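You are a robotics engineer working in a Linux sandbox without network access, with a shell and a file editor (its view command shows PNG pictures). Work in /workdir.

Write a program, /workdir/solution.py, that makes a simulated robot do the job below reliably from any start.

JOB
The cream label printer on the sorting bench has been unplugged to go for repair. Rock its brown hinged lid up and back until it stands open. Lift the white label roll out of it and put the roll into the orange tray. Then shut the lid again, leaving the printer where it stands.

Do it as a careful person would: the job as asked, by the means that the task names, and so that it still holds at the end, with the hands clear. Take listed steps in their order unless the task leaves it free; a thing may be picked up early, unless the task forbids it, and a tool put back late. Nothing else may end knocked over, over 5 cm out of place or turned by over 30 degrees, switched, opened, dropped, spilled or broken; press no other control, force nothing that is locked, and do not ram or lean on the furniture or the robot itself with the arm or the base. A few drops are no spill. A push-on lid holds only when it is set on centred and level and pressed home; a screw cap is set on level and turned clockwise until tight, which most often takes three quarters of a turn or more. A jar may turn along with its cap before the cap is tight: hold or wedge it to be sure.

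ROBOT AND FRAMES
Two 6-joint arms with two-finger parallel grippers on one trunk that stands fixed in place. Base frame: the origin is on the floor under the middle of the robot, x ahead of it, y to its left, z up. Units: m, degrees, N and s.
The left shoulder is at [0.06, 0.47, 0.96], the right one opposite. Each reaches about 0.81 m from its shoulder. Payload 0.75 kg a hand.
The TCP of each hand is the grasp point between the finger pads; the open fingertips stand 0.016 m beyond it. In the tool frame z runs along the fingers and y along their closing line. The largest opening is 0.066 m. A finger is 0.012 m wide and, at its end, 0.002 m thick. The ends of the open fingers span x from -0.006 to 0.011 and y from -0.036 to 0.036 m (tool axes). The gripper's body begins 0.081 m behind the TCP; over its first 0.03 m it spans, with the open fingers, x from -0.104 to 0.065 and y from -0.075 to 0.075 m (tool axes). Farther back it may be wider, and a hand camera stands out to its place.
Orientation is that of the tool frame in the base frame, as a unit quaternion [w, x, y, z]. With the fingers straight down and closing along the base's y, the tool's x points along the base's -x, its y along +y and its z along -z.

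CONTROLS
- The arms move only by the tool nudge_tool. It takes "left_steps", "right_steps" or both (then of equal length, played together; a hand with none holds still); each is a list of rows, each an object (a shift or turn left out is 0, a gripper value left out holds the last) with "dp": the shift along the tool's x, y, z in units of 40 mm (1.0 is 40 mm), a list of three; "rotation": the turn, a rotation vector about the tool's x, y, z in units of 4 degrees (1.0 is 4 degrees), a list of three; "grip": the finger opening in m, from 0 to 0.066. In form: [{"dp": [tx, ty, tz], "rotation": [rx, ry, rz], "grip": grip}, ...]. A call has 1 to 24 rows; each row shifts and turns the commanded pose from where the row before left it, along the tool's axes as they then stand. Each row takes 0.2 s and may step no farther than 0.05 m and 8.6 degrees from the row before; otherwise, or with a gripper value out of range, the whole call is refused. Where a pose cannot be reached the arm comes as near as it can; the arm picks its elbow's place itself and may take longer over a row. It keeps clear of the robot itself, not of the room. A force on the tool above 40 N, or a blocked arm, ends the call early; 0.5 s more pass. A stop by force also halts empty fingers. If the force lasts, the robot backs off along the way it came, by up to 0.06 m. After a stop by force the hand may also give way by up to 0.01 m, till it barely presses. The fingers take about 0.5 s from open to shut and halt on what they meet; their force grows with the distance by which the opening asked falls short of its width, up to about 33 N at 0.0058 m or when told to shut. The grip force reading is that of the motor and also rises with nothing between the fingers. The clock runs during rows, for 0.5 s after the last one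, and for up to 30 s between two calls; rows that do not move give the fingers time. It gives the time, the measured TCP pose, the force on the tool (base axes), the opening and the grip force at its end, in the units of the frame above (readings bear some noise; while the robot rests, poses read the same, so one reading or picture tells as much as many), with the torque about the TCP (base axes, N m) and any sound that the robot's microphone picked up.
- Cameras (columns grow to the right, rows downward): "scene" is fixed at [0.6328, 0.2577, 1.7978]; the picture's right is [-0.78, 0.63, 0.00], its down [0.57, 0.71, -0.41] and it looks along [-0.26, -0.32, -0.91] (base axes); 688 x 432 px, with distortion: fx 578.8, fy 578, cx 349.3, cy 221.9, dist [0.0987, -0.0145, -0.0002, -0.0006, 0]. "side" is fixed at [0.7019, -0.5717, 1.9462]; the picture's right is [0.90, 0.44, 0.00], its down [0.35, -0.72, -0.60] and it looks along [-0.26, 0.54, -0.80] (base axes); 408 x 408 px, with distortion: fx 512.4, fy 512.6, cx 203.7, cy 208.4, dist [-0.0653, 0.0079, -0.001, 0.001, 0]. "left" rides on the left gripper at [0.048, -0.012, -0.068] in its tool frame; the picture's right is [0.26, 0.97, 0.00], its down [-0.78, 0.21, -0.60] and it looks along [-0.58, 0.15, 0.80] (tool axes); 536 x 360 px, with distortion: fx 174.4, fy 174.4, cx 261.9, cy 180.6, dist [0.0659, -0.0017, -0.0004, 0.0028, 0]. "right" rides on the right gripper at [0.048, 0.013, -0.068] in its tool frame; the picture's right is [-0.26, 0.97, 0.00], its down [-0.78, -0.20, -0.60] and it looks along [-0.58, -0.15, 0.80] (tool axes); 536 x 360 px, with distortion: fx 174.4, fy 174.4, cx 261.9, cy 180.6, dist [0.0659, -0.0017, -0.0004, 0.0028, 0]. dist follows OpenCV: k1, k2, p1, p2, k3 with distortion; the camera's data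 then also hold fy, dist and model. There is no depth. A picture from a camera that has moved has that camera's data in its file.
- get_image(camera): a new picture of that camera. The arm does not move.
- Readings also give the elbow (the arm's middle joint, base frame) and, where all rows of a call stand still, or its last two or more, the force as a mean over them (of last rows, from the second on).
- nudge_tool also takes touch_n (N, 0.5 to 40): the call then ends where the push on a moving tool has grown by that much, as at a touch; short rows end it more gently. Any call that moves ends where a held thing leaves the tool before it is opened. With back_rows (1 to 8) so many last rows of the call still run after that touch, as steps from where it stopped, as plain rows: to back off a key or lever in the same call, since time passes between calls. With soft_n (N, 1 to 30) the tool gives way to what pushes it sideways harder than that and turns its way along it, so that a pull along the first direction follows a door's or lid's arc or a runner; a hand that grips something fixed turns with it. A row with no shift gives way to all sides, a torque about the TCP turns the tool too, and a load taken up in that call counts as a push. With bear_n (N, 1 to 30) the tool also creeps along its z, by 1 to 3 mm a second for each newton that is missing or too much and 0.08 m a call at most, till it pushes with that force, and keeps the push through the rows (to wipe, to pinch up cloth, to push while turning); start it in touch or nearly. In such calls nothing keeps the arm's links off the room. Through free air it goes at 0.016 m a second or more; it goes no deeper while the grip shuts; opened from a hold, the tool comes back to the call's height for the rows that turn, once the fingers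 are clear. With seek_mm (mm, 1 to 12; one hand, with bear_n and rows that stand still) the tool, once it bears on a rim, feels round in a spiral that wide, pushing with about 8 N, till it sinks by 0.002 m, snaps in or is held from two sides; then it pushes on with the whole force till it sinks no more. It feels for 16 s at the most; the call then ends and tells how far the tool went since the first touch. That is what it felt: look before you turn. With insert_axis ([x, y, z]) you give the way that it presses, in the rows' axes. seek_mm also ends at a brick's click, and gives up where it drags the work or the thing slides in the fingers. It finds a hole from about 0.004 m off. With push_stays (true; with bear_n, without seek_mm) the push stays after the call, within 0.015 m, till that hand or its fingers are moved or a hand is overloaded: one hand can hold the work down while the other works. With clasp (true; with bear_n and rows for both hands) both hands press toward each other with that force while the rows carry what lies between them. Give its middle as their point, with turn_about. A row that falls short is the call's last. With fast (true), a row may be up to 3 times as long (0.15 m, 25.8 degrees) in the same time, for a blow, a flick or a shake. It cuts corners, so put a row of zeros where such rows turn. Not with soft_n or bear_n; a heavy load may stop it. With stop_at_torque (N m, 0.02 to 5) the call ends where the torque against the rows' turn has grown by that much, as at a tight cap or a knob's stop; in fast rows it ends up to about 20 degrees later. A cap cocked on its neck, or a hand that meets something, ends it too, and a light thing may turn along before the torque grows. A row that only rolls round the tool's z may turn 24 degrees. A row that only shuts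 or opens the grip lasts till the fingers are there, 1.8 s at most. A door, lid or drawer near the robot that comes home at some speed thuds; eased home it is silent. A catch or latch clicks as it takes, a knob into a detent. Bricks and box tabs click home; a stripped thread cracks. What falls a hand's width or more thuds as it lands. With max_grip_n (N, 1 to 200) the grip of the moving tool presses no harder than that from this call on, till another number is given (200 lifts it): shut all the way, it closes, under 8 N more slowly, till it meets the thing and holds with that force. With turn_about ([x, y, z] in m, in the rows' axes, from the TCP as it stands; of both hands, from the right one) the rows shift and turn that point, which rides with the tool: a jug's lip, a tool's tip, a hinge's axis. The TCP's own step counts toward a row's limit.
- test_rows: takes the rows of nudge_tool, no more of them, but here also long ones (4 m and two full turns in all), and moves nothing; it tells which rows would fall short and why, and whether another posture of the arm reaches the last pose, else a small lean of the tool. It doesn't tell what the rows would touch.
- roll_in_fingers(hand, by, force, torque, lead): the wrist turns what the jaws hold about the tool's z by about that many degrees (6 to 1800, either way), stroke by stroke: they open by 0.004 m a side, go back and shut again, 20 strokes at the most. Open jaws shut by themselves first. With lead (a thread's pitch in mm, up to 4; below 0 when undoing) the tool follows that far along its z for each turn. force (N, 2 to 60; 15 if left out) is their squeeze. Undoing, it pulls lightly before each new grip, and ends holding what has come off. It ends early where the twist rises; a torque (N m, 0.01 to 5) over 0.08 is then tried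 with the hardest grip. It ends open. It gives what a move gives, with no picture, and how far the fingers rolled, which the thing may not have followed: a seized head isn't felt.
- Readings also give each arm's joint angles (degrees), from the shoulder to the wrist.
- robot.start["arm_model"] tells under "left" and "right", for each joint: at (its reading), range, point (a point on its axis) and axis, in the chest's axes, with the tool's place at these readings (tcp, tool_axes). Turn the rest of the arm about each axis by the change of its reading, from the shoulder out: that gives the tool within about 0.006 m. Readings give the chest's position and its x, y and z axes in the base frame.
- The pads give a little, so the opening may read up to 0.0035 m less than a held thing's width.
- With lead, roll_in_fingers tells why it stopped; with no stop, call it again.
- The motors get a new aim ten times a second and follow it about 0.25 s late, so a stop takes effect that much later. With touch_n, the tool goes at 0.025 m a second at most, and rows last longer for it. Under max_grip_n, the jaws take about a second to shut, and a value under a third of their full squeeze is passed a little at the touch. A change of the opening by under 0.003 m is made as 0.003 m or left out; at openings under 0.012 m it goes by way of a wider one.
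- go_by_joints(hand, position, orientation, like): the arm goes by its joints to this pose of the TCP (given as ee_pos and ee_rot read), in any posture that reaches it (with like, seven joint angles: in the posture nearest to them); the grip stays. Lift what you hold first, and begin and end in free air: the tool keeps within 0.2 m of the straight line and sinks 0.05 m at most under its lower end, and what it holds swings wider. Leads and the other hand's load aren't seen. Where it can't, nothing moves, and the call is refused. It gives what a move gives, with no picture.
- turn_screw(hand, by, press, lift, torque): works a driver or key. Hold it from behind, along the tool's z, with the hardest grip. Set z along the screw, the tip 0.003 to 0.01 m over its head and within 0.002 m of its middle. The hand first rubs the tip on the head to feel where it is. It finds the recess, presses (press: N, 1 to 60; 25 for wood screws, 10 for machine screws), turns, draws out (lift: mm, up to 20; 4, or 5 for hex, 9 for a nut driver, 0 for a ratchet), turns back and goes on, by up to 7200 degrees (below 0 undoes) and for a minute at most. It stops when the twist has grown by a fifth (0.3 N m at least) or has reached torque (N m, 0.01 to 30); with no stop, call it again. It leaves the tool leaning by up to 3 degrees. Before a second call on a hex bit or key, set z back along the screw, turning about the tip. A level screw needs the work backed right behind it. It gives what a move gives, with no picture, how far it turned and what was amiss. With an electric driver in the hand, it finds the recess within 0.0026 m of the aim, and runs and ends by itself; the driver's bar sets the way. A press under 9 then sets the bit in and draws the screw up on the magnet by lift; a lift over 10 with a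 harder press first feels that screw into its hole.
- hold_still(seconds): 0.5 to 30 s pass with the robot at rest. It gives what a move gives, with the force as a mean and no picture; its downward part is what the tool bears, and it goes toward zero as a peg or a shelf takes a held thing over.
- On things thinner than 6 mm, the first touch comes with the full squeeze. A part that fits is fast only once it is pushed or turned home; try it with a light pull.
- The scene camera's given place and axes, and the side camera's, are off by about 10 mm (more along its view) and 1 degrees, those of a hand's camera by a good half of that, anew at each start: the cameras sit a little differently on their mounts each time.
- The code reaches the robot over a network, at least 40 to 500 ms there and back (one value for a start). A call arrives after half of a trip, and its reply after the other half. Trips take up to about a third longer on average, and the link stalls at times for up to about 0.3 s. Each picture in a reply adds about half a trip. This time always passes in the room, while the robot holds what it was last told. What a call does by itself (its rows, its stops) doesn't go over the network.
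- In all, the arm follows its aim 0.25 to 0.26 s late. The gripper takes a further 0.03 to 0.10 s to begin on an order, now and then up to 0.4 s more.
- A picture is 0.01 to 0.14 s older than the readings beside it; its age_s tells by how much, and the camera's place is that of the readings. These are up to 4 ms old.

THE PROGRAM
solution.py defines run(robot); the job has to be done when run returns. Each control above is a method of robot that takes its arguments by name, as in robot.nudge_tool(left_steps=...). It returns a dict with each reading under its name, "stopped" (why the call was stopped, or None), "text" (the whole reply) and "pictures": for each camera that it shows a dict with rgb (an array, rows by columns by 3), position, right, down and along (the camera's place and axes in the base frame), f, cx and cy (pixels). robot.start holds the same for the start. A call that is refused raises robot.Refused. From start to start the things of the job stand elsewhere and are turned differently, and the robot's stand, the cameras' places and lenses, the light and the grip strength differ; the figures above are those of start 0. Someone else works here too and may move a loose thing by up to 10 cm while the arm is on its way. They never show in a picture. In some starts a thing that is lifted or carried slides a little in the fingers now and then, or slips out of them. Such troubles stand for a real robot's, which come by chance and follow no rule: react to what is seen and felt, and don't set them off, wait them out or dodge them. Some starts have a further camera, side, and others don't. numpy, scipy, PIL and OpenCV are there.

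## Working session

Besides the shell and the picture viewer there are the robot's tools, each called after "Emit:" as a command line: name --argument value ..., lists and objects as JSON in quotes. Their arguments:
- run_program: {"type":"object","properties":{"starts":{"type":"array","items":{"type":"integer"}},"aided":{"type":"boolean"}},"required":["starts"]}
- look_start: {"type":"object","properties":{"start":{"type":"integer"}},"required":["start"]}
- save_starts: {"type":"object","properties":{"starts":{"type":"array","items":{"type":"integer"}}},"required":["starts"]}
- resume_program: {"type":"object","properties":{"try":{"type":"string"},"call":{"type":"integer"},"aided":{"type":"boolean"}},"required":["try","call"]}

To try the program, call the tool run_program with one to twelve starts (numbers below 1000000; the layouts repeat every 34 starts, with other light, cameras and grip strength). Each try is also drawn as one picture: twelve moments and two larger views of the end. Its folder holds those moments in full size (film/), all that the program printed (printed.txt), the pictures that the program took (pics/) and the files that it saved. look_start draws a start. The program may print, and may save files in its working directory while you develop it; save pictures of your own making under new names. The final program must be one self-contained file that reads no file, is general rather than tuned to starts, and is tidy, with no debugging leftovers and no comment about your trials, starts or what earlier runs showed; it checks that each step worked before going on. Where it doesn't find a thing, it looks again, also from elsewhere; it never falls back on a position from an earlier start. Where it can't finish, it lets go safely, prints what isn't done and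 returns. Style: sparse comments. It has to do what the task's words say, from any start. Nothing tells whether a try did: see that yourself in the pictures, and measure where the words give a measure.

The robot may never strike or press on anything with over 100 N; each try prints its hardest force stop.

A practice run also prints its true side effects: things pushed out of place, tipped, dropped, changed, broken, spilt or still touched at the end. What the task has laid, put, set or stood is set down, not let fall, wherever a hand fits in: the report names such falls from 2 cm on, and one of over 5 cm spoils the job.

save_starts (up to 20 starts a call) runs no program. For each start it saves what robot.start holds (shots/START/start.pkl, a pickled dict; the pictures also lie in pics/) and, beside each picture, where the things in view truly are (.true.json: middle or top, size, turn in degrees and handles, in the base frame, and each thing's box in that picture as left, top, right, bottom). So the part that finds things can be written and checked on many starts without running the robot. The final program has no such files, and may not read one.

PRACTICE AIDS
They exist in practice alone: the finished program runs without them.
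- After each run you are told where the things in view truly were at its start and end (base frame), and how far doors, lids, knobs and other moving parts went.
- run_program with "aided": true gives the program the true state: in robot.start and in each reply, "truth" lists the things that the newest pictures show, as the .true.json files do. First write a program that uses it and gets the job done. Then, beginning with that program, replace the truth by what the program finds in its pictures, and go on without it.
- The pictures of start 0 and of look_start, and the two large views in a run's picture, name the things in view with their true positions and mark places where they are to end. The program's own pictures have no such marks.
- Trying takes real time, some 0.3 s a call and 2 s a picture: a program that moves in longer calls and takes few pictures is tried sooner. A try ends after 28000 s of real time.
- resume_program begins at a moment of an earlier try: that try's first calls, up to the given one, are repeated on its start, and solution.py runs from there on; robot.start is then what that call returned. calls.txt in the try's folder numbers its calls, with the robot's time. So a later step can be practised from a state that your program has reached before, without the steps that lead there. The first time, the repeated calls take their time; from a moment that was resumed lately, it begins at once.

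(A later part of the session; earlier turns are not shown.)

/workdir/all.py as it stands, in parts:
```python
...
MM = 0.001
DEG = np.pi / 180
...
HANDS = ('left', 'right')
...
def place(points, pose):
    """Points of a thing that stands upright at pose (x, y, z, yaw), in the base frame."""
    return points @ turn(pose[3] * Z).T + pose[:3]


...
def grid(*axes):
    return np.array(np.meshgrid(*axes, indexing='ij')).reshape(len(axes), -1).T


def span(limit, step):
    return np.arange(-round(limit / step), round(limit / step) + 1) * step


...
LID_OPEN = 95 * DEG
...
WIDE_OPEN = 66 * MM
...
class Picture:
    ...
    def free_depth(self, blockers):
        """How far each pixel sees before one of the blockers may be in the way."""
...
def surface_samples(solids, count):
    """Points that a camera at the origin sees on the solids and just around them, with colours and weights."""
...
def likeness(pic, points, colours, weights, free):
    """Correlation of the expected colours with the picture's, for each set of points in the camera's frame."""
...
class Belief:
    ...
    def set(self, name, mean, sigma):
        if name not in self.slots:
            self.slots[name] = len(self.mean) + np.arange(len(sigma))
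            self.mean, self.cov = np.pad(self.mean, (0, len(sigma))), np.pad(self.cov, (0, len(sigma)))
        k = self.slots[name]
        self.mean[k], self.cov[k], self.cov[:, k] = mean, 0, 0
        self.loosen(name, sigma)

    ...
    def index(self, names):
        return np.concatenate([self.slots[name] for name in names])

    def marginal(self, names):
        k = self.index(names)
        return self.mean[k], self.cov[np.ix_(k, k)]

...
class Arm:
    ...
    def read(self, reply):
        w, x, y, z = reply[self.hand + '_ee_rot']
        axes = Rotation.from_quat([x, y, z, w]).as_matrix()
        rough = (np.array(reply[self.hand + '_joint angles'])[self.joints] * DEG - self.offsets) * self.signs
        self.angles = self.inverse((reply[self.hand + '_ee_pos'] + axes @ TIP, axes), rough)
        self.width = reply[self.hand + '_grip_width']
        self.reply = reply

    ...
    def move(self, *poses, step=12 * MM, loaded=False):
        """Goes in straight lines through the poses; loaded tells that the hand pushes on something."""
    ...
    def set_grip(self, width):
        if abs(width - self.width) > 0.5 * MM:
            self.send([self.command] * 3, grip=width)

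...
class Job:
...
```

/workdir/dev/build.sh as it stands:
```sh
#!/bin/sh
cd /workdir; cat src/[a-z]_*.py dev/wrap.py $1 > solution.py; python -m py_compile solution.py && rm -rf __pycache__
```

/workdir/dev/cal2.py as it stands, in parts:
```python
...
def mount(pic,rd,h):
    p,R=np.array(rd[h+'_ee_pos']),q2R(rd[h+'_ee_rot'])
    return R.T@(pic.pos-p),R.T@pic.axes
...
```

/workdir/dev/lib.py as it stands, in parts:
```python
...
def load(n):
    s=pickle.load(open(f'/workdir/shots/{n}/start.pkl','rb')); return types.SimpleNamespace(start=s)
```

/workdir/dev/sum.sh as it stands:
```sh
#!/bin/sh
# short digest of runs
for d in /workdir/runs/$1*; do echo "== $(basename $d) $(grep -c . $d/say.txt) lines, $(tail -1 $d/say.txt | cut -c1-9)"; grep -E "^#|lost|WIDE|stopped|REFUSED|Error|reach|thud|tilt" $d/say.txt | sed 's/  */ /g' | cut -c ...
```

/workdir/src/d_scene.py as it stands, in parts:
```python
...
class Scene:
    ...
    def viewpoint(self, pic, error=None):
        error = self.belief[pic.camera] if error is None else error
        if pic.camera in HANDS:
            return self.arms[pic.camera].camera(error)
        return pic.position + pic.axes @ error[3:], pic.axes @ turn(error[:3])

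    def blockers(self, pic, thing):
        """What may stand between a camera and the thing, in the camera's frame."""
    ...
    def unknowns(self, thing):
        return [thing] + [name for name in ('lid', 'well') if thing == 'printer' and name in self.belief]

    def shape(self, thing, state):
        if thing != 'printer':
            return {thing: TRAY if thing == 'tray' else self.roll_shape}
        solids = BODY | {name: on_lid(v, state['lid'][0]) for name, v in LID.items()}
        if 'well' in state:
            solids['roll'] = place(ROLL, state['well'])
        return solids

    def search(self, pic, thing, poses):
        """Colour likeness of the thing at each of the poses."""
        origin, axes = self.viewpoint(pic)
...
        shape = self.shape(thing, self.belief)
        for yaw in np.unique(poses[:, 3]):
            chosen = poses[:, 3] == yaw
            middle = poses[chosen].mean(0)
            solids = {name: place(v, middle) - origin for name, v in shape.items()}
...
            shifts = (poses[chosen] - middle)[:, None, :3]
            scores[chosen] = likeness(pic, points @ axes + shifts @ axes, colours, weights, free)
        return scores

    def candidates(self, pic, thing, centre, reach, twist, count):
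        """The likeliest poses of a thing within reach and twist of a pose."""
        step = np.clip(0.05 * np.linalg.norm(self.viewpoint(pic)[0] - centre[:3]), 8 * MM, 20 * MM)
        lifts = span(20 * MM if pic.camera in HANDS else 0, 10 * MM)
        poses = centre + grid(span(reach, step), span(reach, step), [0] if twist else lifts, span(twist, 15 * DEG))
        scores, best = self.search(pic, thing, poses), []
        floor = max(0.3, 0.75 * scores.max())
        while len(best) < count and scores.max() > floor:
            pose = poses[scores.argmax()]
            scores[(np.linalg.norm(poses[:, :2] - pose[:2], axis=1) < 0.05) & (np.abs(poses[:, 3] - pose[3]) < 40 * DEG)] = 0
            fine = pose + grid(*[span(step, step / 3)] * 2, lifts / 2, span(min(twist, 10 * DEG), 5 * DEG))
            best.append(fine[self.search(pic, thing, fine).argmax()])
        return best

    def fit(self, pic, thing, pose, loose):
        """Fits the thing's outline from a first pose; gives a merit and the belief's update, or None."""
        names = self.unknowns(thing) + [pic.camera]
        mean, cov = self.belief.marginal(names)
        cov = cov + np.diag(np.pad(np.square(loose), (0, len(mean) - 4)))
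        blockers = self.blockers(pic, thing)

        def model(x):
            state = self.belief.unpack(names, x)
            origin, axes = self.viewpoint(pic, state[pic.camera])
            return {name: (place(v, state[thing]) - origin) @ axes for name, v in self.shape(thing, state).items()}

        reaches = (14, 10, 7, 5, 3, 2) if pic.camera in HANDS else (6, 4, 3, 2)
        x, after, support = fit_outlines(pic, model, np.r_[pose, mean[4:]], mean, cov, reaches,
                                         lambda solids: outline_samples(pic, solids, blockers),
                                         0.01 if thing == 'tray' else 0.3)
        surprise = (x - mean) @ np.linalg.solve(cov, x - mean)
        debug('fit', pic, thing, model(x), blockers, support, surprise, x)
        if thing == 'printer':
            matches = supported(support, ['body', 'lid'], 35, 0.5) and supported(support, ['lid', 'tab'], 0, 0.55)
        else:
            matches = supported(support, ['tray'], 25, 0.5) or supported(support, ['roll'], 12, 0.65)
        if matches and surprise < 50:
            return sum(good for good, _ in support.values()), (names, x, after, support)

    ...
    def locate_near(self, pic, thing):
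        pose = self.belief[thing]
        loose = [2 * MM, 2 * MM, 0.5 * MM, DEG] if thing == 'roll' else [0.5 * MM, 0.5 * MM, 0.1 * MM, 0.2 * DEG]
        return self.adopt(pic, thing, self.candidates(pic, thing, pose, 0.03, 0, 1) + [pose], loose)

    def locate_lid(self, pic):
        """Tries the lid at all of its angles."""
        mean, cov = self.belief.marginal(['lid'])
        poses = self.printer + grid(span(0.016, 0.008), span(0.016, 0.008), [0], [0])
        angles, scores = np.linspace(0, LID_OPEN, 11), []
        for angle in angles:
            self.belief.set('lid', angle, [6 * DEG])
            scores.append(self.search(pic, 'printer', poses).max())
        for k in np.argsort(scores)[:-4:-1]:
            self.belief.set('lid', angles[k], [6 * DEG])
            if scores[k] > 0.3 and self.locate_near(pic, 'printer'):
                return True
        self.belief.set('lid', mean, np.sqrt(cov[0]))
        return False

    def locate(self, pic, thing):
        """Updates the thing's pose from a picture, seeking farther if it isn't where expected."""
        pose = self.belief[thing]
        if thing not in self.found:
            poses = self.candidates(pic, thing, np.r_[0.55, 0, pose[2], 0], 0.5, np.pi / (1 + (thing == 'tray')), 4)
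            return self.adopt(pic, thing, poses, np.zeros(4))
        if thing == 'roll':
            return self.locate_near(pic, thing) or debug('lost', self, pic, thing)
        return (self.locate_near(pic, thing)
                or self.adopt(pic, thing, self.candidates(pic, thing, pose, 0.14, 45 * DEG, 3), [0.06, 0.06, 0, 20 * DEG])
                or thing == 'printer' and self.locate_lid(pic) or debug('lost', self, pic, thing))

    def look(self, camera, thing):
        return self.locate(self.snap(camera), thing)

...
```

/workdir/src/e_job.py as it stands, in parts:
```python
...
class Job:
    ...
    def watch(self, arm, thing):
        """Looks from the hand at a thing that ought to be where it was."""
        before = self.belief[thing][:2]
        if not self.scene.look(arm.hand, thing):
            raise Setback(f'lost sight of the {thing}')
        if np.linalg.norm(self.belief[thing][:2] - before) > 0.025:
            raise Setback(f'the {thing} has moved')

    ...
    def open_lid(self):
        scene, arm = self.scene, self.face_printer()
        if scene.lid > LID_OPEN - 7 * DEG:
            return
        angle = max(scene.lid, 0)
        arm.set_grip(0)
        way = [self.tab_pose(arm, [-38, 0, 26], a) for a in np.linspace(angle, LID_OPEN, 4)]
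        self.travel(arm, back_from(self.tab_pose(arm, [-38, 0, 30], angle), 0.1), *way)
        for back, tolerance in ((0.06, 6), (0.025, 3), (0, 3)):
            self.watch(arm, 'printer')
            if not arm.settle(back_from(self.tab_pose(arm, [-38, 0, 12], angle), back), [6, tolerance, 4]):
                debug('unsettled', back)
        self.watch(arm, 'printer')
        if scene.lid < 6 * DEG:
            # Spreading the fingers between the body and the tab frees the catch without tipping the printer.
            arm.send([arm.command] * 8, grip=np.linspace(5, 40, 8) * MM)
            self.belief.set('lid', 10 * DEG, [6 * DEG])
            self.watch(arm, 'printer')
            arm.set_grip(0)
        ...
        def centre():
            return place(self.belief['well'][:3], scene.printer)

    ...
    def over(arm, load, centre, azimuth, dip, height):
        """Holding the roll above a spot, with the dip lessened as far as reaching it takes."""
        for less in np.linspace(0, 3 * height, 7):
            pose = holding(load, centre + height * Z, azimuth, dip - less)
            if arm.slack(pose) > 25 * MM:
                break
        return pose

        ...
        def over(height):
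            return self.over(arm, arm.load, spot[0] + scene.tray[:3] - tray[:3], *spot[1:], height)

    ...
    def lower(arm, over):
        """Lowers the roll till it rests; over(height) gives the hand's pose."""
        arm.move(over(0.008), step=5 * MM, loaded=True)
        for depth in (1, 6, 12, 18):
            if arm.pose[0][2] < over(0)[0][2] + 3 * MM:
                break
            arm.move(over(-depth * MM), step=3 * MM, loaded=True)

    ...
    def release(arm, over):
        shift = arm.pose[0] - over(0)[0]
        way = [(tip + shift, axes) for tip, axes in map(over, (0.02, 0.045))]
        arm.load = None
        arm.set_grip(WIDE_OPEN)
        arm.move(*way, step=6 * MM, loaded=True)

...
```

View /workdir/pics/a.jpg

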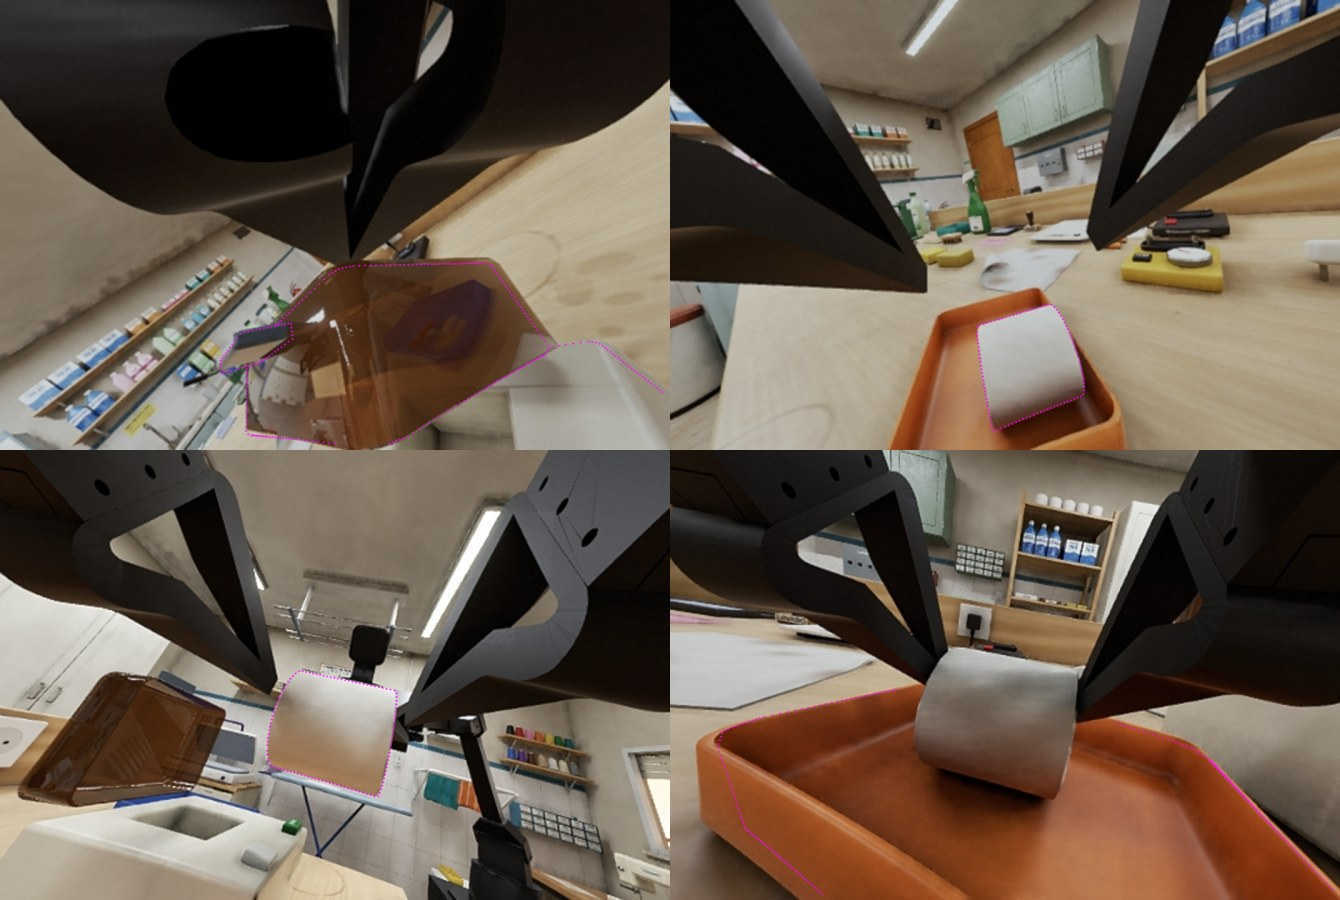

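```bash
cd /workdir && grep -B9 -A4 "^68 " runs/012_start7/say.txt | sed 's/  */ /g; s/T:.*tray \[[^]]*\]//' | cut -c1-230; python - <<'EOF'
exec(open('/workdir/dev/lib.py').read())
M=[]
for n in range(34):
    J=Job(load(n))
    for h,a in J.arms.items(): M.append(np.r_[a.mount[0]*1e3*[1,a.side,1],a.calibrated])
M=np.array(M); print(M.min(0),M.max(0),np.median(M,0))
EOF
```

```text
 loca 26 left tray [536.4 172. 860. 65.5] t76/105 s0 [ 14.7 7.2 156.7]  roll [ 542. 186. 1004.]
60 nudge l 6 t96.1 [531.7 183.1 965.9] F [ 1.8 -1.6 6.8] w59.2 g33 
 loca 27 left tray [536.7 171.9 860. 65.6] t82/124 s0 [13. 4.6 92.2]  roll [543. 185. 939.]
62 nudge l 10 t98.9 [532.3 183.4 922.3] F [ 1.8 -2.3 5.5] w59.2 g33 
63 nudge l 4 t100.2 [534.3 182.9 919.1] F [ 0.2 -2.6 9.7] w59.2 g33 
64 nudge l 5 t101.8 [535.3 182.1 918.5] F [ 1.5 -3. 13. ] w59.2 g33 
65 nudge l 8 t104.1 [536.2 181.7 918.6] F [ 1.8 -3.3 15.8] w59.2 g33 
66 nudge l 11 t106.9 [537. 181.6 918.5] F [-7.8 5.8 14.2] w59.2 g33 
 loca 28 left tray WIDE [533.8 172.5 860. 66.2] t113/207 s0 [15.2 -4.7 44.3]  roll [550. 183. 893.]
68 nudge l 3 t109.1 [537.1 181.7 919. ] F [0.4 0. 0.6] w66.0 g0 left hand out of reach, approached as far as the arm can: row 1 (row 1: the arm can't take that pose from this 
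69 nudge l 10 t111.7 [532.3 185. 940.5] F [ 0.2 0.9 -8.6] w66.0 g0 
70 go_by l 0 t112.7 [ 477.9 196.2 1008. ] F [12.9 -8.5 -0.1] w66.0 g0 
# seek 29 [(np.float64(0.37), array([557.8, 184.5, 894. ]), -50, True)]
 loca 29 left roll [553.3 183.3 894.3 -21.1] r52/87 s5 [-68.7 -8.3 99.3]  roll [552. 183. 893.]
[ 36.4 -20.9 -79.8   1. ] [ 58.2  -6.1 -57.9   1. ] [ 48.1 -12.9 -68.4   1. ]
```

```bash
cd /workdir && python - <<'EOF'
s=open('src/d_scene.py').read()
a=s.index("    def search("); b=s.index("    def fit(")
s=s[:a]+'''    def search(self, pic, thing, poses):
        """Colour likeness of the thing at each of the poses; the printer's have the lid's angle as a fifth value."""
        origin, axes = self.viewpoint(pic)
        free, scores = pic.free_depth(self.blockers(pic, thing)), np.zeros(len(poses))
        state = {name: self.belief[name] for name in self.unknowns(thing)}
        for angles in np.unique(poses[:, 3:], axis=0):
            chosen = np.all(poses[:, 3:] == angles, 1)
            middle = poses[chosen].mean(0)
            solids = {name: place(v, middle) - origin for name, v in self.shape(thing, state | {'lid': middle[4:]}).items()}
            points, colours, weights = surface_samples(solids, 40)
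            shifts = (poses[chosen] - middle)[:, None, :3]
            scores[chosen] = likeness(pic, points @ axes + shifts @ axes, colours, weights, free)
        return scores

    def candidates(self, pic, thing, centre, reach, twist, count):
        """The likeliest poses of a thing within reach and twist of a pose."""
        step = np.clip(0.05 * np.linalg.norm(self.viewpoint(pic)[0] - centre[:3]), 8 * MM, 20 * MM)
        lifts = span(20 * MM if pic.camera in HANDS else 0, 10 * MM)
        lids, finer = [], []
        if thing == 'printer':
            doubt = 0 if twist else np.sqrt(self.belief.marginal(['lid'])[1][0, 0])
            lids = [np.unique(np.clip(self.lid + span(2.5 * doubt, 4 * DEG), 0, LID_OPEN))]
            finer = [span(min(doubt, 2 * DEG), 2 * DEG)]
        poses = grid(*[c + span(reach, step) for c in centre[:2]], centre[2] + lifts * (twist == 0),
                     centre[3] + span(twist, 15 * DEG), *lids)
        poses = np.unique(poses, axis=0)
        scores, best = self.search(pic, thing, poses), []
        floor = max(0.3, 0.75 * scores.max())
        while len(best) < count and scores.max() > floor:
            pose = poses[scores.argmax()]
            scores[(np.linalg.norm(poses[:, :2] - pose[:2], axis=1) < 0.05) & (np.abs(poses[:, 3] - pose[3]) < 40 * DEG)] = 0
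            fine = pose + grid(*[span(step, step / 3)] * 2, lifts / 2, span(min(twist, 10 * DEG), 5 * DEG), *finer)
            best.append(fine[self.search(pic, thing, fine).argmax()])
        return best

'''+s[b:]
s=s.replace("np.r_[pose, mean[4:]]","np.r_[pose, mean[len(pose):]]")
s=s.replace("reaches = (14, 10, 7, 5, 3, 2) if","reaches = (14, 14, 10, 7, 5, 3, 2) if")
a=s.index("    def locate_lid"); b=s.index("    def locate(self")
s=s[:a]+'''    def locate_lid(self, pic):
        """Tries the lid at all of its angles."""
        mean, cov = self.belief.marginal(['lid'])
        self.belief.set('lid', mean, [40 * DEG])
        found = self.locate_near(pic, 'printer')
        if not found:
            self.belief.set('lid', mean, np.sqrt(cov[0]))
        return found

'''+s[b:]
open('src/d_scene.py','w').write(s)
s=open('src/e_job.py').read()
s=s.replace("if arm.pose[0][2] < over(0)[0][2] + 3 * MM:","if arm.pose[0][2] < over(0)[0][2] + (3 + depth / 2) * MM:")
s=s.replace('''        arm.load = None
        arm.set_grip(WIDE_OPEN)
        arm.move(*way''','''        arm.move(arm.pose, loaded=True)
        arm.load = None
        arm.set_grip(WIDE_OPEN)
        arm.move(*way''')
s=s.replace('''            self.watch(arm, 'printer')
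            if scene.lid > angle + 20 * DEG:''','''            if scene.look(arm.hand, 'printer') and scene.lid > angle + 20 * DEG:''')
open('src/e_job.py','w').write(s)
EOF
dev/build.sh
```

```text
(no output)
```

Emit:
run_program --starts '[1,3,4,6,8,9,10,11]' --aided true

```text
start 1: the program ran to its end; ended at 82 s after 50 calls; force stops 0; side effects: none; picture: runs/013_start1/film.png
truly, at the start (base frame, m): printer lid middle [0.562, -0.08, 0.981], turned to -0.0 degrees (shut 0.0, open 95.0); lost property tray middle [0.477, 0.14, 0.875], turned 131.0 degrees; print button middle [0.484, -0.125, 0.954], slid to -0.0 (shut 0.0, open 0.004); printer switch middle [0.483, -0.035, 0.954], turned to -0.0 degrees (shut 0.0, open 18.0); label dial middle [0.462, -0.047, 0.901], turned to 0.0 degrees (shut 0.0, open 180.0); label printer middle [0.508, -0.08, 0.905], turned -90.0 degrees
truly, at the end (base frame, m): printer lid middle [0.65, -0.08, 1.007], turned to 95.0 degrees (shut 0.0, open 95.0); label roll middle [0.498, 0.13, 0.894], turned -55.0 degrees; lost property tray middle [0.477, 0.14, 0.875], turned 131.0 degrees; printer switch middle [0.484, -0.035, 0.954], turned to -0.0 degrees (shut 0.0, open 18.0); label dial middle [0.462, -0.047, 0.901], turned to 0.0 degrees (shut 0.0, open 180.0); label printer middle [0.508, -0.08, 0.905], turned -90.0 degrees; print button middle [0.484, -0.125, 0.954], slid to -0.0 (shut 0.0, open 0.004); tester button middle [0.688, 0.177, 0.887], slid to -0.0 (shut 0.0, open 0.004); battery tester middle [0.71, 0.15, 0.88], turned -90.0 degrees; label printer plug middle [0.726, 0.02, 0.881], turned 87.0 degrees; battery tester spring contact middle [0.738, 0.176, 0.896], slid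 to -0.0 (shut 0.0, open 0.004); label printer cord middle [0.703, -0.057, 0.867]; stained napkin middle [0.684, 0.396, 0.864], its own corners [[0.784, 0.309, 0.861], [0.778, 0.507, 0.861], [0.652, 0.407, 0.871], [0.585, 0.289, 0.861]], 88% lying open; rechargeable battery middle [0.8, 0.26, 0.867], turned 90.0 degrees; peg jaw middle [0.664, -0.256, 0.869], turned to -0.0 degrees (shut 0.0, open 14.0); clothes peg middle [0.66, -0.264, 0.869], turned -180.0 degrees
truly, parts that move: printer lid turns from 0 (shut) to 95 (open) degrees: -0 at the start, -0 to 95 on the way, 95 at the end; print button slides from 0 (shut) to 4 (open) mm: -0 at the start, -0 to -0 on the way, -0 at the end; printer switch turns from 0 (shut) to 18 (open) degrees: -0 at the start, -0 to -0 on the way, -0 at the end; label dial turns from 0 (shut) to 180 (open) degrees: 0 at the start, 0 to 0 on the way, 0 at the end; peg jaw turns from 0 (shut) to 14 (open) degrees: -0 at the start, -0 to -0 on the way, -0 at the end; peg jaw turns from 0 (shut) to 14 (open) degrees: -0 at the start, -0 to -0 on the way, -0 at the end; peg jaw turns from 0 (shut) to 14 (open) degrees: -0 at the start, -0 to -0 on the way, -0 at the end; peg jaw turns from 0 (shut) to 14 (open) degrees: -0 at the start, -0 to -0 on the way, -0 at the end
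~~~^^^^^^^^^^^
  File "solution.py", line 1266, in set_down
    if not (scene.seek_roll(pic, scene.tray, 0.08) and scene.locate(pic, 'tray') and scene.roll_in_tray()):
            ~~~~~~~~~~~~~~~^^^^^^^^^^^^^^^^^^^^^^^
  File "solution.py", line 860, in seek_roll
    scores = self.search(pic, 'roll', poses)
  File "solution.py", line 744, in search
    state = {name: self.belief[name] for name in self.unknowns(thing)}
                   ~~~~~~~~~~~^^^^^^
  File "solution.py", line 354, in __getitem__
    return self.mean[self.slots[name]]
                     ~~~~~~~~~~^^^^^^
KeyError: 'roll'

start 3: the program ran to its end; ended at 89 s after 50 calls; force stops 0; side effects: none; picture: runs/013_start3/film.png
truly, at the start (base frame, m): printer lid middle [0.562, -0.08, 0.981], turned to -0.0 degrees (shut 0.0, open 95.0); lost property tray middle [0.51, 0.137, 0.875], turned 170.0 degrees; print button middle [0.484, -0.125, 0.954], slid to -0.0 (shut 0.0, open 0.004); printer switch middle [0.483, -0.035, 0.954], turned to -0.0 degrees (shut 0.0, open 18.0); label dial middle [0.462, -0.047, 0.901], turned to 0.0 degrees (shut 0.0, open 180.0); label printer middle [0.508, -0.08, 0.905], turned -90.0 degrees
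truly, at the end (base frame, m): printer lid middle [0.649, -0.08, 1.007], turned to 95.0 degrees (shut 0.0, open 95.0); label roll middle [0.469, 0.129, 0.894], turned -56.0 degrees; lost property tray middle [0.51, 0.137, 0.875], turned 169.0 degrees; printer switch middle [0.484, -0.035, 0.954], turned to -0.0 degrees (shut 0.0, open 18.0); label dial middle [0.462, -0.047, 0.901], turned to 0.0 degrees (shut 0.0, open 180.0); label printer middle [0.508, -0.08, 0.905], turned -90.0 degrees; print button middle [0.484, -0.125, 0.954], slid to -0.0 (shut 0.0, open 0.004); tester button middle [0.688, 0.177, 0.887], slid to -0.0 (shut 0.0, open 0.004); battery tester middle [0.71, 0.15, 0.88], turned -90.0 degrees; label printer plug middle [0.726, 0.02, 0.881], turned 87.0 degrees; battery tester spring contact middle [0.738, 0.175, 0.896], slid to -0.0 (shut 0.0, open 0.004); label printer cord middle [0.703, -0.057, 0.867]; stained napkin middle [0.684, 0.395, 0.864], its own corners [[0.784, 0.308, 0.861], [0.778, 0.507, 0.861], [0.652, 0.407, 0.871], [0.585, 0.289, 0.861]], 88% lying open; rechargeable battery middle [0.8, 0.26, 0.867], turned 90.0 degrees; peg jaw middle [0.664, -0.256, 0.869], turned to -0.0 degrees (shut 0.0, open 14.0)
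truly, parts that move: printer lid turns from 0 (shut) to 95 (open) degrees: -0 at the start, -0 to 95 on the way, 95 at the end; print button slides from 0 (shut) to 4 (open) mm: -0 at the start, -0 to -0 on the way, -0 at the end; printer switch turns from 0 (shut) to 18 (open) degrees: -0 at the start, -0 to -0 on the way, -0 at the end; label dial turns from 0 (shut) to 180 (open) degrees: 0 at the start, 0 to 0 on the way, 0 at the end; peg jaw turns from 0 (shut) to 14 (open) degrees: -0 at the start, -0 to -0 on the way, -0 at the end; peg jaw turns from 0 (shut) to 14 (open) degrees: -0 at the start, -0 to -0 on the way, -0 at the end; peg jaw turns from 0 (shut) to 14 (open) degrees: -0 at the start, -0 to -0 on the way, -0 at the end; peg jaw turns from 0 (shut) to 14 (open) degrees: -0 at the start, -0 to -0 on the way, -0 at the end
~~~^^^^^^^^^^^
  File "solution.py", line 1266, in set_down
    if not (scene.seek_roll(pic, scene.tray, 0.08) and scene.locate(pic, 'tray') and scene.roll_in_tray()):
            ~~~~~~~~~~~~~~~^^^^^^^^^^^^^^^^^^^^^^^
  File "solution.py", line 860, in seek_roll
    scores = self.search(pic, 'roll', poses)
  File "solution.py", line 744, in search
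    state = {name: self.belief[name] for name in self.unknowns(thing)}
                   ~~~~~~~~~~~^^^^^^
  File "solution.py", line 354, in __getitem__
    return self.mean[self.slots[name]]
                     ~~~~~~~~~~^^^^^^
KeyError: 'roll'

start 4: the program ran to its end; ended at 93 s after 50 calls; force stops 0; side effects: none; picture: runs/013_start4/film.png
truly, at the start (base frame, m): printer lid middle [0.562, -0.08, 0.981], turned to -0.0 degrees (shut 0.0, open 95.0); lost property tray middle [0.397, 0.153, 0.875], turned -159.0 degrees; print button middle [0.484, -0.125, 0.954], slid to -0.0 (shut 0.0, open 0.004); printer switch middle [0.483, -0.035, 0.954], turned to -0.0 degrees (shut 0.0, open 18.0); label dial middle [0.462, -0.047, 0.901], turned to 0.0 degrees (shut 0.0, open 180.0); label printer middle [0.508, -0.08, 0.905], turned -90.0 degrees
truly, at the end (base frame, m): printer lid middle [0.648, -0.08, 1.007], turned to 93.7 degrees (shut 0.0, open 95.0); label roll middle [0.398, 0.147, 0.894], turned -9.0 degrees; lost property tray middle [0.397, 0.153, 0.875], turned -159.0 degrees; printer switch middle [0.483, -0.035, 0.954], turned to -0.0 degrees (shut 0.0, open 18.0); label dial middle [0.462, -0.047, 0.901], turned to 0.0 degrees (shut 0.0, open 180.0); print button middle [0.484, -0.125, 0.954], slid to -0.0 (shut 0.0, open 0.004); label printer middle [0.508, -0.08, 0.905], turned -90.0 degrees; tester button middle [0.688, 0.177, 0.887], slid to -0.0 (shut 0.0, open 0.004); battery tester middle [0.71, 0.15, 0.88], turned -90.0 degrees; label printer plug middle [0.726, 0.02, 0.881], turned 87.0 degrees; label printer cord middle [0.703, -0.057, 0.867]; battery tester spring contact middle [0.738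, 0.175, 0.896], slid to -0.0 (shut 0.0, open 0.004)
truly, parts that move: printer lid turns from 0 (shut) to 95 (open) degrees: -0 at the start, -0 to 93.7 on the way, 93.7 at the end; print button slides from 0 (shut) to 4 (open) mm: -0 at the start, -0 to -0 on the way, -0 at the end; printer switch turns from 0 (shut) to 18 (open) degrees: -0 at the start, -0 to -0 on the way, -0 at the end; label dial turns from 0 (shut) to 180 (open) degrees: 0 at the start, 0 to 0 on the way, 0 at the end; peg jaw turns from 0 (shut) to 14 (open) degrees: -0 at the start, -0 to -0 on the way, -0 at the end; peg jaw turns from 0 (shut) to 14 (open) degrees: -0 at the start, -0 to -0 on the way, -0 at the end; peg jaw turns from 0 (shut) to 14 (open) degrees: -0 at the start, -0 to -0 on the way, -0 at the end; peg jaw turns from 0 (shut) to 14 (open) degrees: -0 at the start, -0 to -0 on the way, -0 at the end
~~~^^^^^^^^^^^
  File "solution.py", line 1266, in set_down
    if not (scene.seek_roll(pic, scene.tray, 0.08) and scene.locate(pic, 'tray') and scene.roll_in_tray()):
            ~~~~~~~~~~~~~~~^^^^^^^^^^^^^^^^^^^^^^^
  File "solution.py", line 860, in seek_roll
    scores = self.search(pic, 'roll', poses)
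  File "solution.py", line 744, in search
    state = {name: self.belief[name] for name in self.unknowns(thing)}
                   ~~~~~~~~~~~^^^^^^
  File "solution.py", line 354, in __getitem__
    return self.mean[self.slots[name]]
                     ~~~~~~~~~~^^^^^^
KeyError: 'roll'

start 6: the program ran to its end; ended at 104 s after 54 calls; force stops 0; side effects: none; picture: runs/013_start6/film.png
truly, at the start (base frame, m): printer lid middle [0.562, 0.02, 0.981], turned to -0.0 degrees (shut 0.0, open 95.0); lost property tray middle [0.493, 0.244, 0.875], turned 51.0 degrees; print button middle [0.484, -0.025, 0.954], slid to -0.0 (shut 0.0, open 0.004); printer switch middle [0.483, 0.065, 0.954], turned to -0.0 degrees (shut 0.0, open 18.0); label dial middle [0.462, 0.053, 0.901], turned to 0.0 degrees (shut 0.0, open 180.0); label printer middle [0.508, 0.02, 0.905], turned -90.0 degrees
truly, at the end (base frame, m): printer lid middle [0.649, 0.02, 1.007], turned to 94.6 degrees (shut 0.0, open 95.0); label roll middle [0.497, 0.245, 0.894], turned -135.0 degrees; lost property tray middle [0.495, 0.243, 0.875], turned 51.0 degrees; printer switch middle [0.483, 0.065, 0.954], turned to -0.0 degrees (shut 0.0, open 18.0); label dial middle [0.462, 0.053, 0.901], turned to 0.0 degrees (shut 0.0, open 180.0); tester button middle [0.688, 0.277, 0.887], slid to -0.0 (shut 0.0, open 0.004); battery tester middle [0.71, 0.25, 0.88], turned -90.0 degrees; label printer middle [0.508, 0.02, 0.905], turned -90.0 degrees; battery tester spring contact middle [0.738, 0.276, 0.896], slid to -0.0 (shut 0.0, open 0.004); print button middle [0.484, -0.025, 0.954], slid to -0.0 (shut 0.0, open 0.004); stained napkin middle [0.684, 0.496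, 0.864], its own corners [[0.784, 0.409, 0.861], [0.778, 0.607, 0.861], [0.652, 0.507, 0.871], [0.585, 0.389, 0.861]], 88% lying open; label printer plug middle [0.726, 0.12, 0.881], turned 87.0 degrees; rechargeable battery middle [0.8, 0.36, 0.867], turned 90.0 degrees; label printer cord middle [0.703, 0.043, 0.867]; rechargeable battery middle [0.84, 0.36, 0.867], turned 90.0 degrees; kitchen scale tare button middle [0.844, 0.445, 0.879], slid to -0.0 (shut 0.0, open 0.002)
truly, parts that move: printer lid turns from 0 (shut) to 95 (open) degrees: -0 at the start, -0 to 95 on the way, 94.6 at the end; print button slides from 0 (shut) to 4 (open) mm: -0 at the start, -0 to -0 on the way, -0 at the end; printer switch turns from 0 (shut) to 18 (open) degrees: -0 at the start, -0 to -0 on the way, -0 at the end; label dial turns from 0 (shut) to 180 (open) degrees: 0 at the start, 0 to 0 on the way, 0 at the end; peg jaw turns from 0 (shut) to 14 (open) degrees: -0 at the start, -0 to -0 on the way, -0 at the end; peg jaw turns from 0 (shut) to 14 (open) degrees: -0 at the start, -0 to -0 on the way, -0 at the end; tester button slides from 0 (shut) to 4 (open) mm: -0 at the start, -0 to -0 on the way, -0 at the end; peg jaw turns from 0 (shut) to 14 (open) degrees: -0 at the start, -0 to -0 on the way, -0 at the end
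~~~^^^^^^^^^^^
  File "solution.py", line 1266, in set_down
    if not (scene.seek_roll(pic, scene.tray, 0.08) and scene.locate(pic, 'tray') and scene.roll_in_tray()):
            ~~~~~~~~~~~~~~~^^^^^^^^^^^^^^^^^^^^^^^
  File "solution.py", line 860, in seek_roll
    scores = self.search(pic, 'roll', poses)
  File "solution.py", line 744, in search
    state = {name: self.belief[name] for name in self.unknowns(thing)}
                   ~~~~~~~~~~~^^^^^^
  File "solution.py", line 354, in __getitem__
    return self.mean[self.slots[name]]
                     ~~~~~~~~~~^^^^^^
KeyError: 'roll'

start 8: the program ran to its end; ended at 81 s after 54 calls; force stops 0; side effects: none; picture: runs/013_start8/film.png
truly, at the start (base frame, m): printer lid middle [0.612, -0.13, 0.981], turned to -0.0 degrees (shut 0.0, open 95.0); lost property tray middle [0.516, 0.178, 0.875], turned 86.0 degrees; print button middle [0.534, -0.175, 0.954], slid to -0.0 (shut 0.0, open 0.004); printer switch middle [0.533, -0.085, 0.954], turned to -0.0 degrees (shut 0.0, open 18.0); label dial middle [0.512, -0.097, 0.901], turned to 0.0 degrees (shut 0.0, open 180.0); label printer middle [0.558, -0.13, 0.905], turned -90.0 degrees
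truly, at the end (base frame, m): printer lid middle [0.699, -0.13, 1.007], turned to 94.6 degrees (shut 0.0, open 95.0); label roll middle [0.499, 0.132, 0.894], turned -15.0 degrees; lost property tray middle [0.516, 0.178, 0.875], turned 86.0 degrees; printer switch middle [0.534, -0.085, 0.954], turned to -0.0 degrees (shut 0.0, open 18.0); label dial middle [0.512, -0.097, 0.901], turned to 0.0 degrees (shut 0.0, open 180.0); label printer middle [0.558, -0.13, 0.905], turned -90.0 degrees; print button middle [0.535, -0.175, 0.954], slid to -0.0 (shut 0.0, open 0.004); tester button middle [0.738, 0.127, 0.887], slid to -0.0 (shut 0.0, open 0.004); battery tester middle [0.76, 0.1, 0.88], turned -90.0 degrees; battery tester spring contact middle [0.788, 0.126, 0.896], slid to -0.0 (shut 0.0, open 0.004); label printer plug middle [0.776, -0.03, 0.881], turned 87.0 degrees; label printer cord middle [0.753, -0.107, 0.867]; stained napkin middle [0.734, 0.346, 0.864], its own corners [[0.834, 0.259, 0.861], [0.828, 0.457, 0.861], [0.702, 0.357, 0.871], [0.635, 0.239, 0.861]], 88% lying open; rechargeable battery middle [0.85, 0.21, 0.867], turned 90.0 degrees; rechargeable battery middle [0.89, 0.21, 0.867], turned 90.0 degrees
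truly, parts that move: printer lid turns from 0 (shut) to 95 (open) degrees: -0 at the start, -0 to 95 on the way, 94.6 at the end; print button slides from 0 (shut) to 4 (open) mm: -0 at the start, -0 to -0 on the way, -0 at the end; printer switch turns from 0 (shut) to 18 (open) degrees: -0 at the start, -0 to -0 on the way, -0 at the end; label dial turns from 0 (shut) to 180 (open) degrees: 0 at the start, 0 to 0 on the way, 0 at the end; peg jaw turns from 0 (shut) to 14 (open) degrees: -0 at the start, -0 to -0 on the way, -0 at the end; peg jaw turns from 0 (shut) to 14 (open) degrees: -0 at the start, -0 to -0 on the way, -0 at the end; peg jaw turns from 0 (shut) to 14 (open) degrees: -0 at the start, -0 to -0 on the way, -0 at the end; peg jaw turns from 0 (shut) to 14 (open) degrees: -0 at the start, -0 to -0 on the way, -0 at the end
~~~^^^^^^^^^^^
  File "solution.py", line 1266, in set_down
    if not (scene.seek_roll(pic, scene.tray, 0.08) and scene.locate(pic, 'tray') and scene.roll_in_tray()):
            ~~~~~~~~~~~~~~~^^^^^^^^^^^^^^^^^^^^^^^
  File "solution.py", line 860, in seek_roll
    scores = self.search(pic, 'roll', poses)
  File "solution.py", line 744, in search
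    state = {name: self.belief[name] for name in self.unknowns(thing)}
                   ~~~~~~~~~~~^^^^^^
  File "solution.py", line 354, in __getitem__
    return self.mean[self.slots[name]]
                     ~~~~~~~~~~^^^^^^
KeyError: 'roll'

start 9: the program ran to its end; ended at 80 s after 51 calls; force stops 0; side effects: none; picture: runs/013_start9/film.png
truly, at the start (base frame, m): printer lid middle [0.562, 0.02, 0.981], turned to -0.0 degrees (shut 0.0, open 95.0); lost property tray middle [0.451, 0.35, 0.875], turned 50.0 degrees; printer switch middle [0.483, 0.065, 0.954], turned to -0.0 degrees (shut 0.0, open 18.0); label dial middle [0.462, 0.053, 0.901], turned to 0.0 degrees (shut 0.0, open 180.0); print button middle [0.484, -0.025, 0.954], slid to -0.0 (shut 0.0, open 0.004); label printer middle [0.508, 0.02, 0.905], turned -90.0 degrees
truly, at the end (base frame, m): printer lid middle [0.649, 0.02, 1.007], turned to 95.0 degrees (shut 0.0, open 95.0); label roll middle [0.461, 0.368, 0.894], turned -128.0 degrees; lost property tray middle [0.451, 0.35, 0.875], turned 50.0 degrees; stained napkin middle [0.684, 0.495, 0.864], its own corners [[0.784, 0.408, 0.861], [0.778, 0.607, 0.861], [0.652, 0.507, 0.871], [0.585, 0.389, 0.861]], 88% lying open; tester button middle [0.688, 0.277, 0.887], slid to -0.0 (shut 0.0, open 0.004); printer switch middle [0.484, 0.065, 0.954], turned to -0.0 degrees (shut 0.0, open 18.0); battery tester middle [0.71, 0.25, 0.88], turned -90.0 degrees; battery tester spring contact middle [0.738, 0.275, 0.896], slid to -0.0 (shut 0.0, open 0.004); label dial middle [0.462, 0.053, 0.901], turned to 0.0 degrees (shut 0.0, open 180.0); rechargeable battery middle [0.8, 0.36, 0.867], turned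 90.0 degrees; label printer middle [0.508, 0.02, 0.905], turned -90.0 degrees; print button middle [0.484, -0.025, 0.954], slid to -0.0 (shut 0.0, open 0.004); label printer plug middle [0.726, 0.12, 0.881], turned 87.0 degrees
truly, parts that move: printer lid turns from 0 (shut) to 95 (open) degrees: -0 at the start, -0 to 95 on the way, 95 at the end; printer switch turns from 0 (shut) to 18 (open) degrees: -0 at the start, -0 to -0 on the way, -0 at the end; label dial turns from 0 (shut) to 180 (open) degrees: 0 at the start, 0 to 0 on the way, 0 at the end; print button slides from 0 (shut) to 4 (open) mm: -0 at the start, -0 to -0 on the way, -0 at the end; peg jaw turns from 0 (shut) to 14 (open) degrees: -0 at the start, -0 to -0 on the way, -0 at the end; tester button slides from 0 (shut) to 4 (open) mm: -0 at the start, -0 to -0 on the way, -0 at the end; peg jaw turns from 0 (shut) to 14 (open) degrees: -0 at the start, -0 to -0 on the way, -0 at the end; peg jaw turns from 0 (shut) to 14 (open) degrees: -0 at the start, -0 to -0 on the way, -0 at the end
~~~^^^^^^^^^^^
  File "solution.py", line 1266, in set_down
    if not (scene.seek_roll(pic, scene.tray, 0.08) and scene.locate(pic, 'tray') and scene.roll_in_tray()):
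            ~~~~~~~~~~~~~~~^^^^^^^^^^^^^^^^^^^^^^^
  File "solution.py", line 860, in seek_roll
    scores = self.search(pic, 'roll', poses)
  File "solution.py", line 744, in search
    state = {name: self.belief[name] for name in self.unknowns(thing)}
                   ~~~~~~~~~~~^^^^^^
  File "solution.py", line 354, in __getitem__
    return self.mean[self.slots[name]]
                     ~~~~~~~~~~^^^^^^
KeyError: 'roll'

start 10: the program ran to its end; ended at 83 s after 50 calls; force stops 0; side effects: none; picture: runs/013_start10/film.png
truly, at the start (base frame, m): printer lid middle [0.562, -0.08, 0.981], turned to -0.0 degrees (shut 0.0, open 95.0); lost property tray middle [0.435, 0.166, 0.875], turned -9.0 degrees; print button middle [0.484, -0.125, 0.954], slid to -0.0 (shut 0.0, open 0.004); printer switch middle [0.483, -0.035, 0.954], turned to -0.0 degrees (shut 0.0, open 18.0); label dial middle [0.462, -0.047, 0.901], turned to 0.0 degrees (shut 0.0, open 180.0); label printer middle [0.508, -0.08, 0.905], turned -90.0 degrees
truly, at the end (base frame, m): printer lid middle [0.648, -0.08, 1.007], turned to 93.3 degrees (shut 0.0, open 95.0); label roll middle [0.42, 0.178, 0.894], turned -12.0 degrees; lost property tray middle [0.435, 0.166, 0.875], turned -9.0 degrees; printer switch middle [0.484, -0.035, 0.954], turned to -0.0 degrees (shut 0.0, open 18.0); label dial middle [0.462, -0.047, 0.901], turned to 0.0 degrees (shut 0.0, open 180.0); print button middle [0.484, -0.125, 0.954], slid to -0.0 (shut 0.0, open 0.004); label printer middle [0.508, -0.08, 0.905], turned -90.0 degrees; tester button middle [0.688, 0.177, 0.887], slid to -0.0 (shut 0.0, open 0.004); battery tester middle [0.71, 0.15, 0.88], turned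 -90.0 degrees; label printer plug middle [0.726, 0.02, 0.881], turned 87.0 degrees; battery tester spring contact middle [0.738, 0.175, 0.896], slid to -0.0 (shut 0.0, open 0.004); label printer cord middle [0.703, -0.057, 0.867]; stained napkin middle [0.684, 0.395, 0.864], its own corners [[0.784, 0.308, 0.861], [0.778, 0.507, 0.861], [0.652, 0.407, 0.871], [0.585, 0.289, 0.861]], 88% lying open; rechargeable battery middle [0.8, 0.26, 0.867], turned 90.0 degrees
truly, parts that move: printer lid turns from 0 (shut) to 95 (open) degrees: -0 at the start, -0 to 94.3 on the way, 93.3 at the end; print button slides from 0 (shut) to 4 (open) mm: -0 at the start, -0 to -0 on the way, -0 at the end; printer switch turns from 0 (shut) to 18 (open) degrees: -0 at the start, -0 to -0 on the way, -0 at the end; label dial turns from 0 (shut) to 180 (open) degrees: 0 at the start, 0 to 0 on the way, 0 at the end; peg jaw turns from 0 (shut) to 14 (open) degrees: -0 at the start, -0 to -0 on the way, -0 at the end; peg jaw turns from 0 (shut) to 14 (open) degrees: -0 at the start, -0 to -0 on the way, -0 at the end; peg jaw turns from 0 (shut) to 14 (open) degrees: -0 at the start, -0 to -0 on the way, -0 at the end; peg jaw turns from 0 (shut) to 14 (open) degrees: -0 at the start, -0 to -0 on the way, -0 at the end
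~~~^^^^^^^^^^^
  File "solution.py", line 1266, in set_down
    if not (scene.seek_roll(pic, scene.tray, 0.08) and scene.locate(pic, 'tray') and scene.roll_in_tray()):
            ~~~~~~~~~~~~~~~^^^^^^^^^^^^^^^^^^^^^^^
  File "solution.py", line 860, in seek_roll
    scores = self.search(pic, 'roll', poses)
  File "solution.py", line 744, in search
    state = {name: self.belief[name] for name in self.unknowns(thing)}
                   ~~~~~~~~~~~^^^^^^
  File "solution.py", line 354, in __getitem__
    return self.mean[self.slots[name]]
                     ~~~~~~~~~~^^^^^^
KeyError: 'roll'

start 11: the program ran to its end; ended at 99 s after 50 calls; force stops 0; side effects: none; picture: runs/013_start11/film.png
truly, at the start (base frame, m): printer lid middle [0.562, 0.02, 0.981], turned to -0.0 degrees (shut 0.0, open 95.0); lost property tray middle [0.457, 0.317, 0.875], turned -170.0 degrees; print button middle [0.484, -0.025, 0.954], slid to -0.0 (shut 0.0, open 0.004); printer switch middle [0.483, 0.065, 0.954], turned to -0.0 degrees (shut 0.0, open 18.0); label dial middle [0.462, 0.053, 0.901], turned to 0.0 degrees (shut 0.0, open 180.0); label printer middle [0.508, 0.02, 0.905], turned -90.0 degrees
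truly, at the end (base frame, m): printer lid middle [0.649, 0.02, 1.007], turned to 95.0 degrees (shut 0.0, open 95.0); label roll middle [0.428, 0.315, 0.894], turned -101.0 degrees; lost property tray middle [0.458, 0.317, 0.875], turned -170.0 degrees; printer switch middle [0.483, 0.065, 0.954], turned to -0.0 degrees (shut 0.0, open 18.0); label dial middle [0.462, 0.053, 0.901], turned to 0.0 degrees (shut 0.0, open 180.0); tester button middle [0.688, 0.277, 0.887], slid to -0.0 (shut 0.0, open 0.004); label printer middle [0.508, 0.02, 0.905], turned -90.0 degrees; battery tester middle [0.71, 0.25, 0.88], turned -90.0 degrees; print button middle [0.484, -0.025, 0.954], slid to -0.0 (shut 0.0, open 0.004); stained napkin middle [0.684, 0.495, 0.864], its own corners [[0.784, 0.408, 0.861], [0.778, 0.607, 0.861], [0.652, 0.507, 0.871], [0.585, 0.389, 0.861]], 88% lying open; battery tester spring contact middle [0.738, 0.275, 0.896], slid to -0.0 (shut 0.0, open 0.004); label printer plug middle [0.726, 0.12, 0.881], turned 87.0 degrees; rechargeable battery middle [0.8, 0.36, 0.867], turned 90.0 degrees
truly, parts that move: printer lid turns from 0 (shut) to 95 (open) degrees: -0 at the start, -0 to 95 on the way, 95 at the end; print button slides from 0 (shut) to 4 (open) mm: -0 at the start, -0 to -0 on the way, -0 at the end; printer switch turns from 0 (shut) to 18 (open) degrees: -0 at the start, -0 to -0 on the way, -0 at the end; label dial turns from 0 (shut) to 180 (open) degrees: 0 at the start, 0 to 0 on the way, 0 at the end; peg jaw turns from 0 (shut) to 14 (open) degrees: -0 at the start, -0 to -0 on the way, -0 at the end; peg jaw turns from 0 (shut) to 14 (open) degrees: -0 at the start, -0 to -0 on the way, -0 at the end; tester button slides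 from 0 (shut) to 4 (open) mm: -0 at the start, -0 to -0 on the way, -0 at the end; peg jaw turns from 0 (shut) to 14 (open) degrees: -0 at the start, -0 to -0 on the way, -0 at the end
~~~^^^^^^^^^^^
  File "solution.py", line 1266, in set_down
    if not (scene.seek_roll(pic, scene.tray, 0.08) and scene.locate(pic, 'tray') and scene.roll_in_tray()):
            ~~~~~~~~~~~~~~~^^^^^^^^^^^^^^^^^^^^^^^
  File "solution.py", line 860, in seek_roll
    scores = self.search(pic, 'roll', poses)
  File "solution.py", line 744, in search
    state = {name: self.belief[name] for name in self.unknowns(thing)}
                   ~~~~~~~~~~~^^^^^^
  File "solution.py", line 354, in __getitem__
    return self.mean[self.slots[name]]
                     ~~~~~~~~~~^^^^^^
KeyError: 'roll'
```

```bash
cd /workdir && dev/sum.sh 013 170 10 | grep -v "# seek"
```

```text
== 013_start1 81 lines, cpu 11.42
 lost 21 right tray [470.1 140.3 859.9 -49.5] s0 [ 18.3 -4.5 163. ] T:95.0 [545. -80. 951.] tray [477. 140.] roll [ 489. 124. 1011.]
KeyError: 'roll'
== 013_start10 81 lines, cpu 12.21
 loca 3 side tray WIDE [433.9 162.6 860. -9.8] t88/98 s0 
KeyError: 'roll'
== 013_start11 81 lines, cpu 13.19
KeyError: 'roll'
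== 013_start3 81 lines, cpu 12.08
 loca 3 side tray WIDE [511.2 133.8 860. -11.5] t75/78 s0 
 lost 21 right tray [516. 137.8 859.5 -11.2] t22/50 s0 [-30. -11.1 160.5] T:95.0 [545. -80. 951.] tray [510. 137.] roll [ 482. 131. 1009.]
KeyError: 'roll'
== 013_start4 81 lines, cpu 12.15
KeyError: 'roll'
== 013_start6 85 lines, cpu 12.83
KeyError: 'roll'
== 013_start8 85 lines, cpu 12.22
 lost 21 right tray [516.8 180. 860. 86. ] t2/8 s0 [-41.1 14.8 161.4] T:94.6 [ 596. -130. 951.] tray [516. 178.] roll [ 504. 143. 1006.]
KeyError: 'roll'
== 013_start9 82 lines, cpu 13.27
 loca 20 side tray WIDE [454.3 347. 859.9 50. ] t74/75 s0 T:95.0 [545. 20. 951.] tray [451. 350.] roll [ 534. 19. 1020.]
KeyError: 'roll'
```

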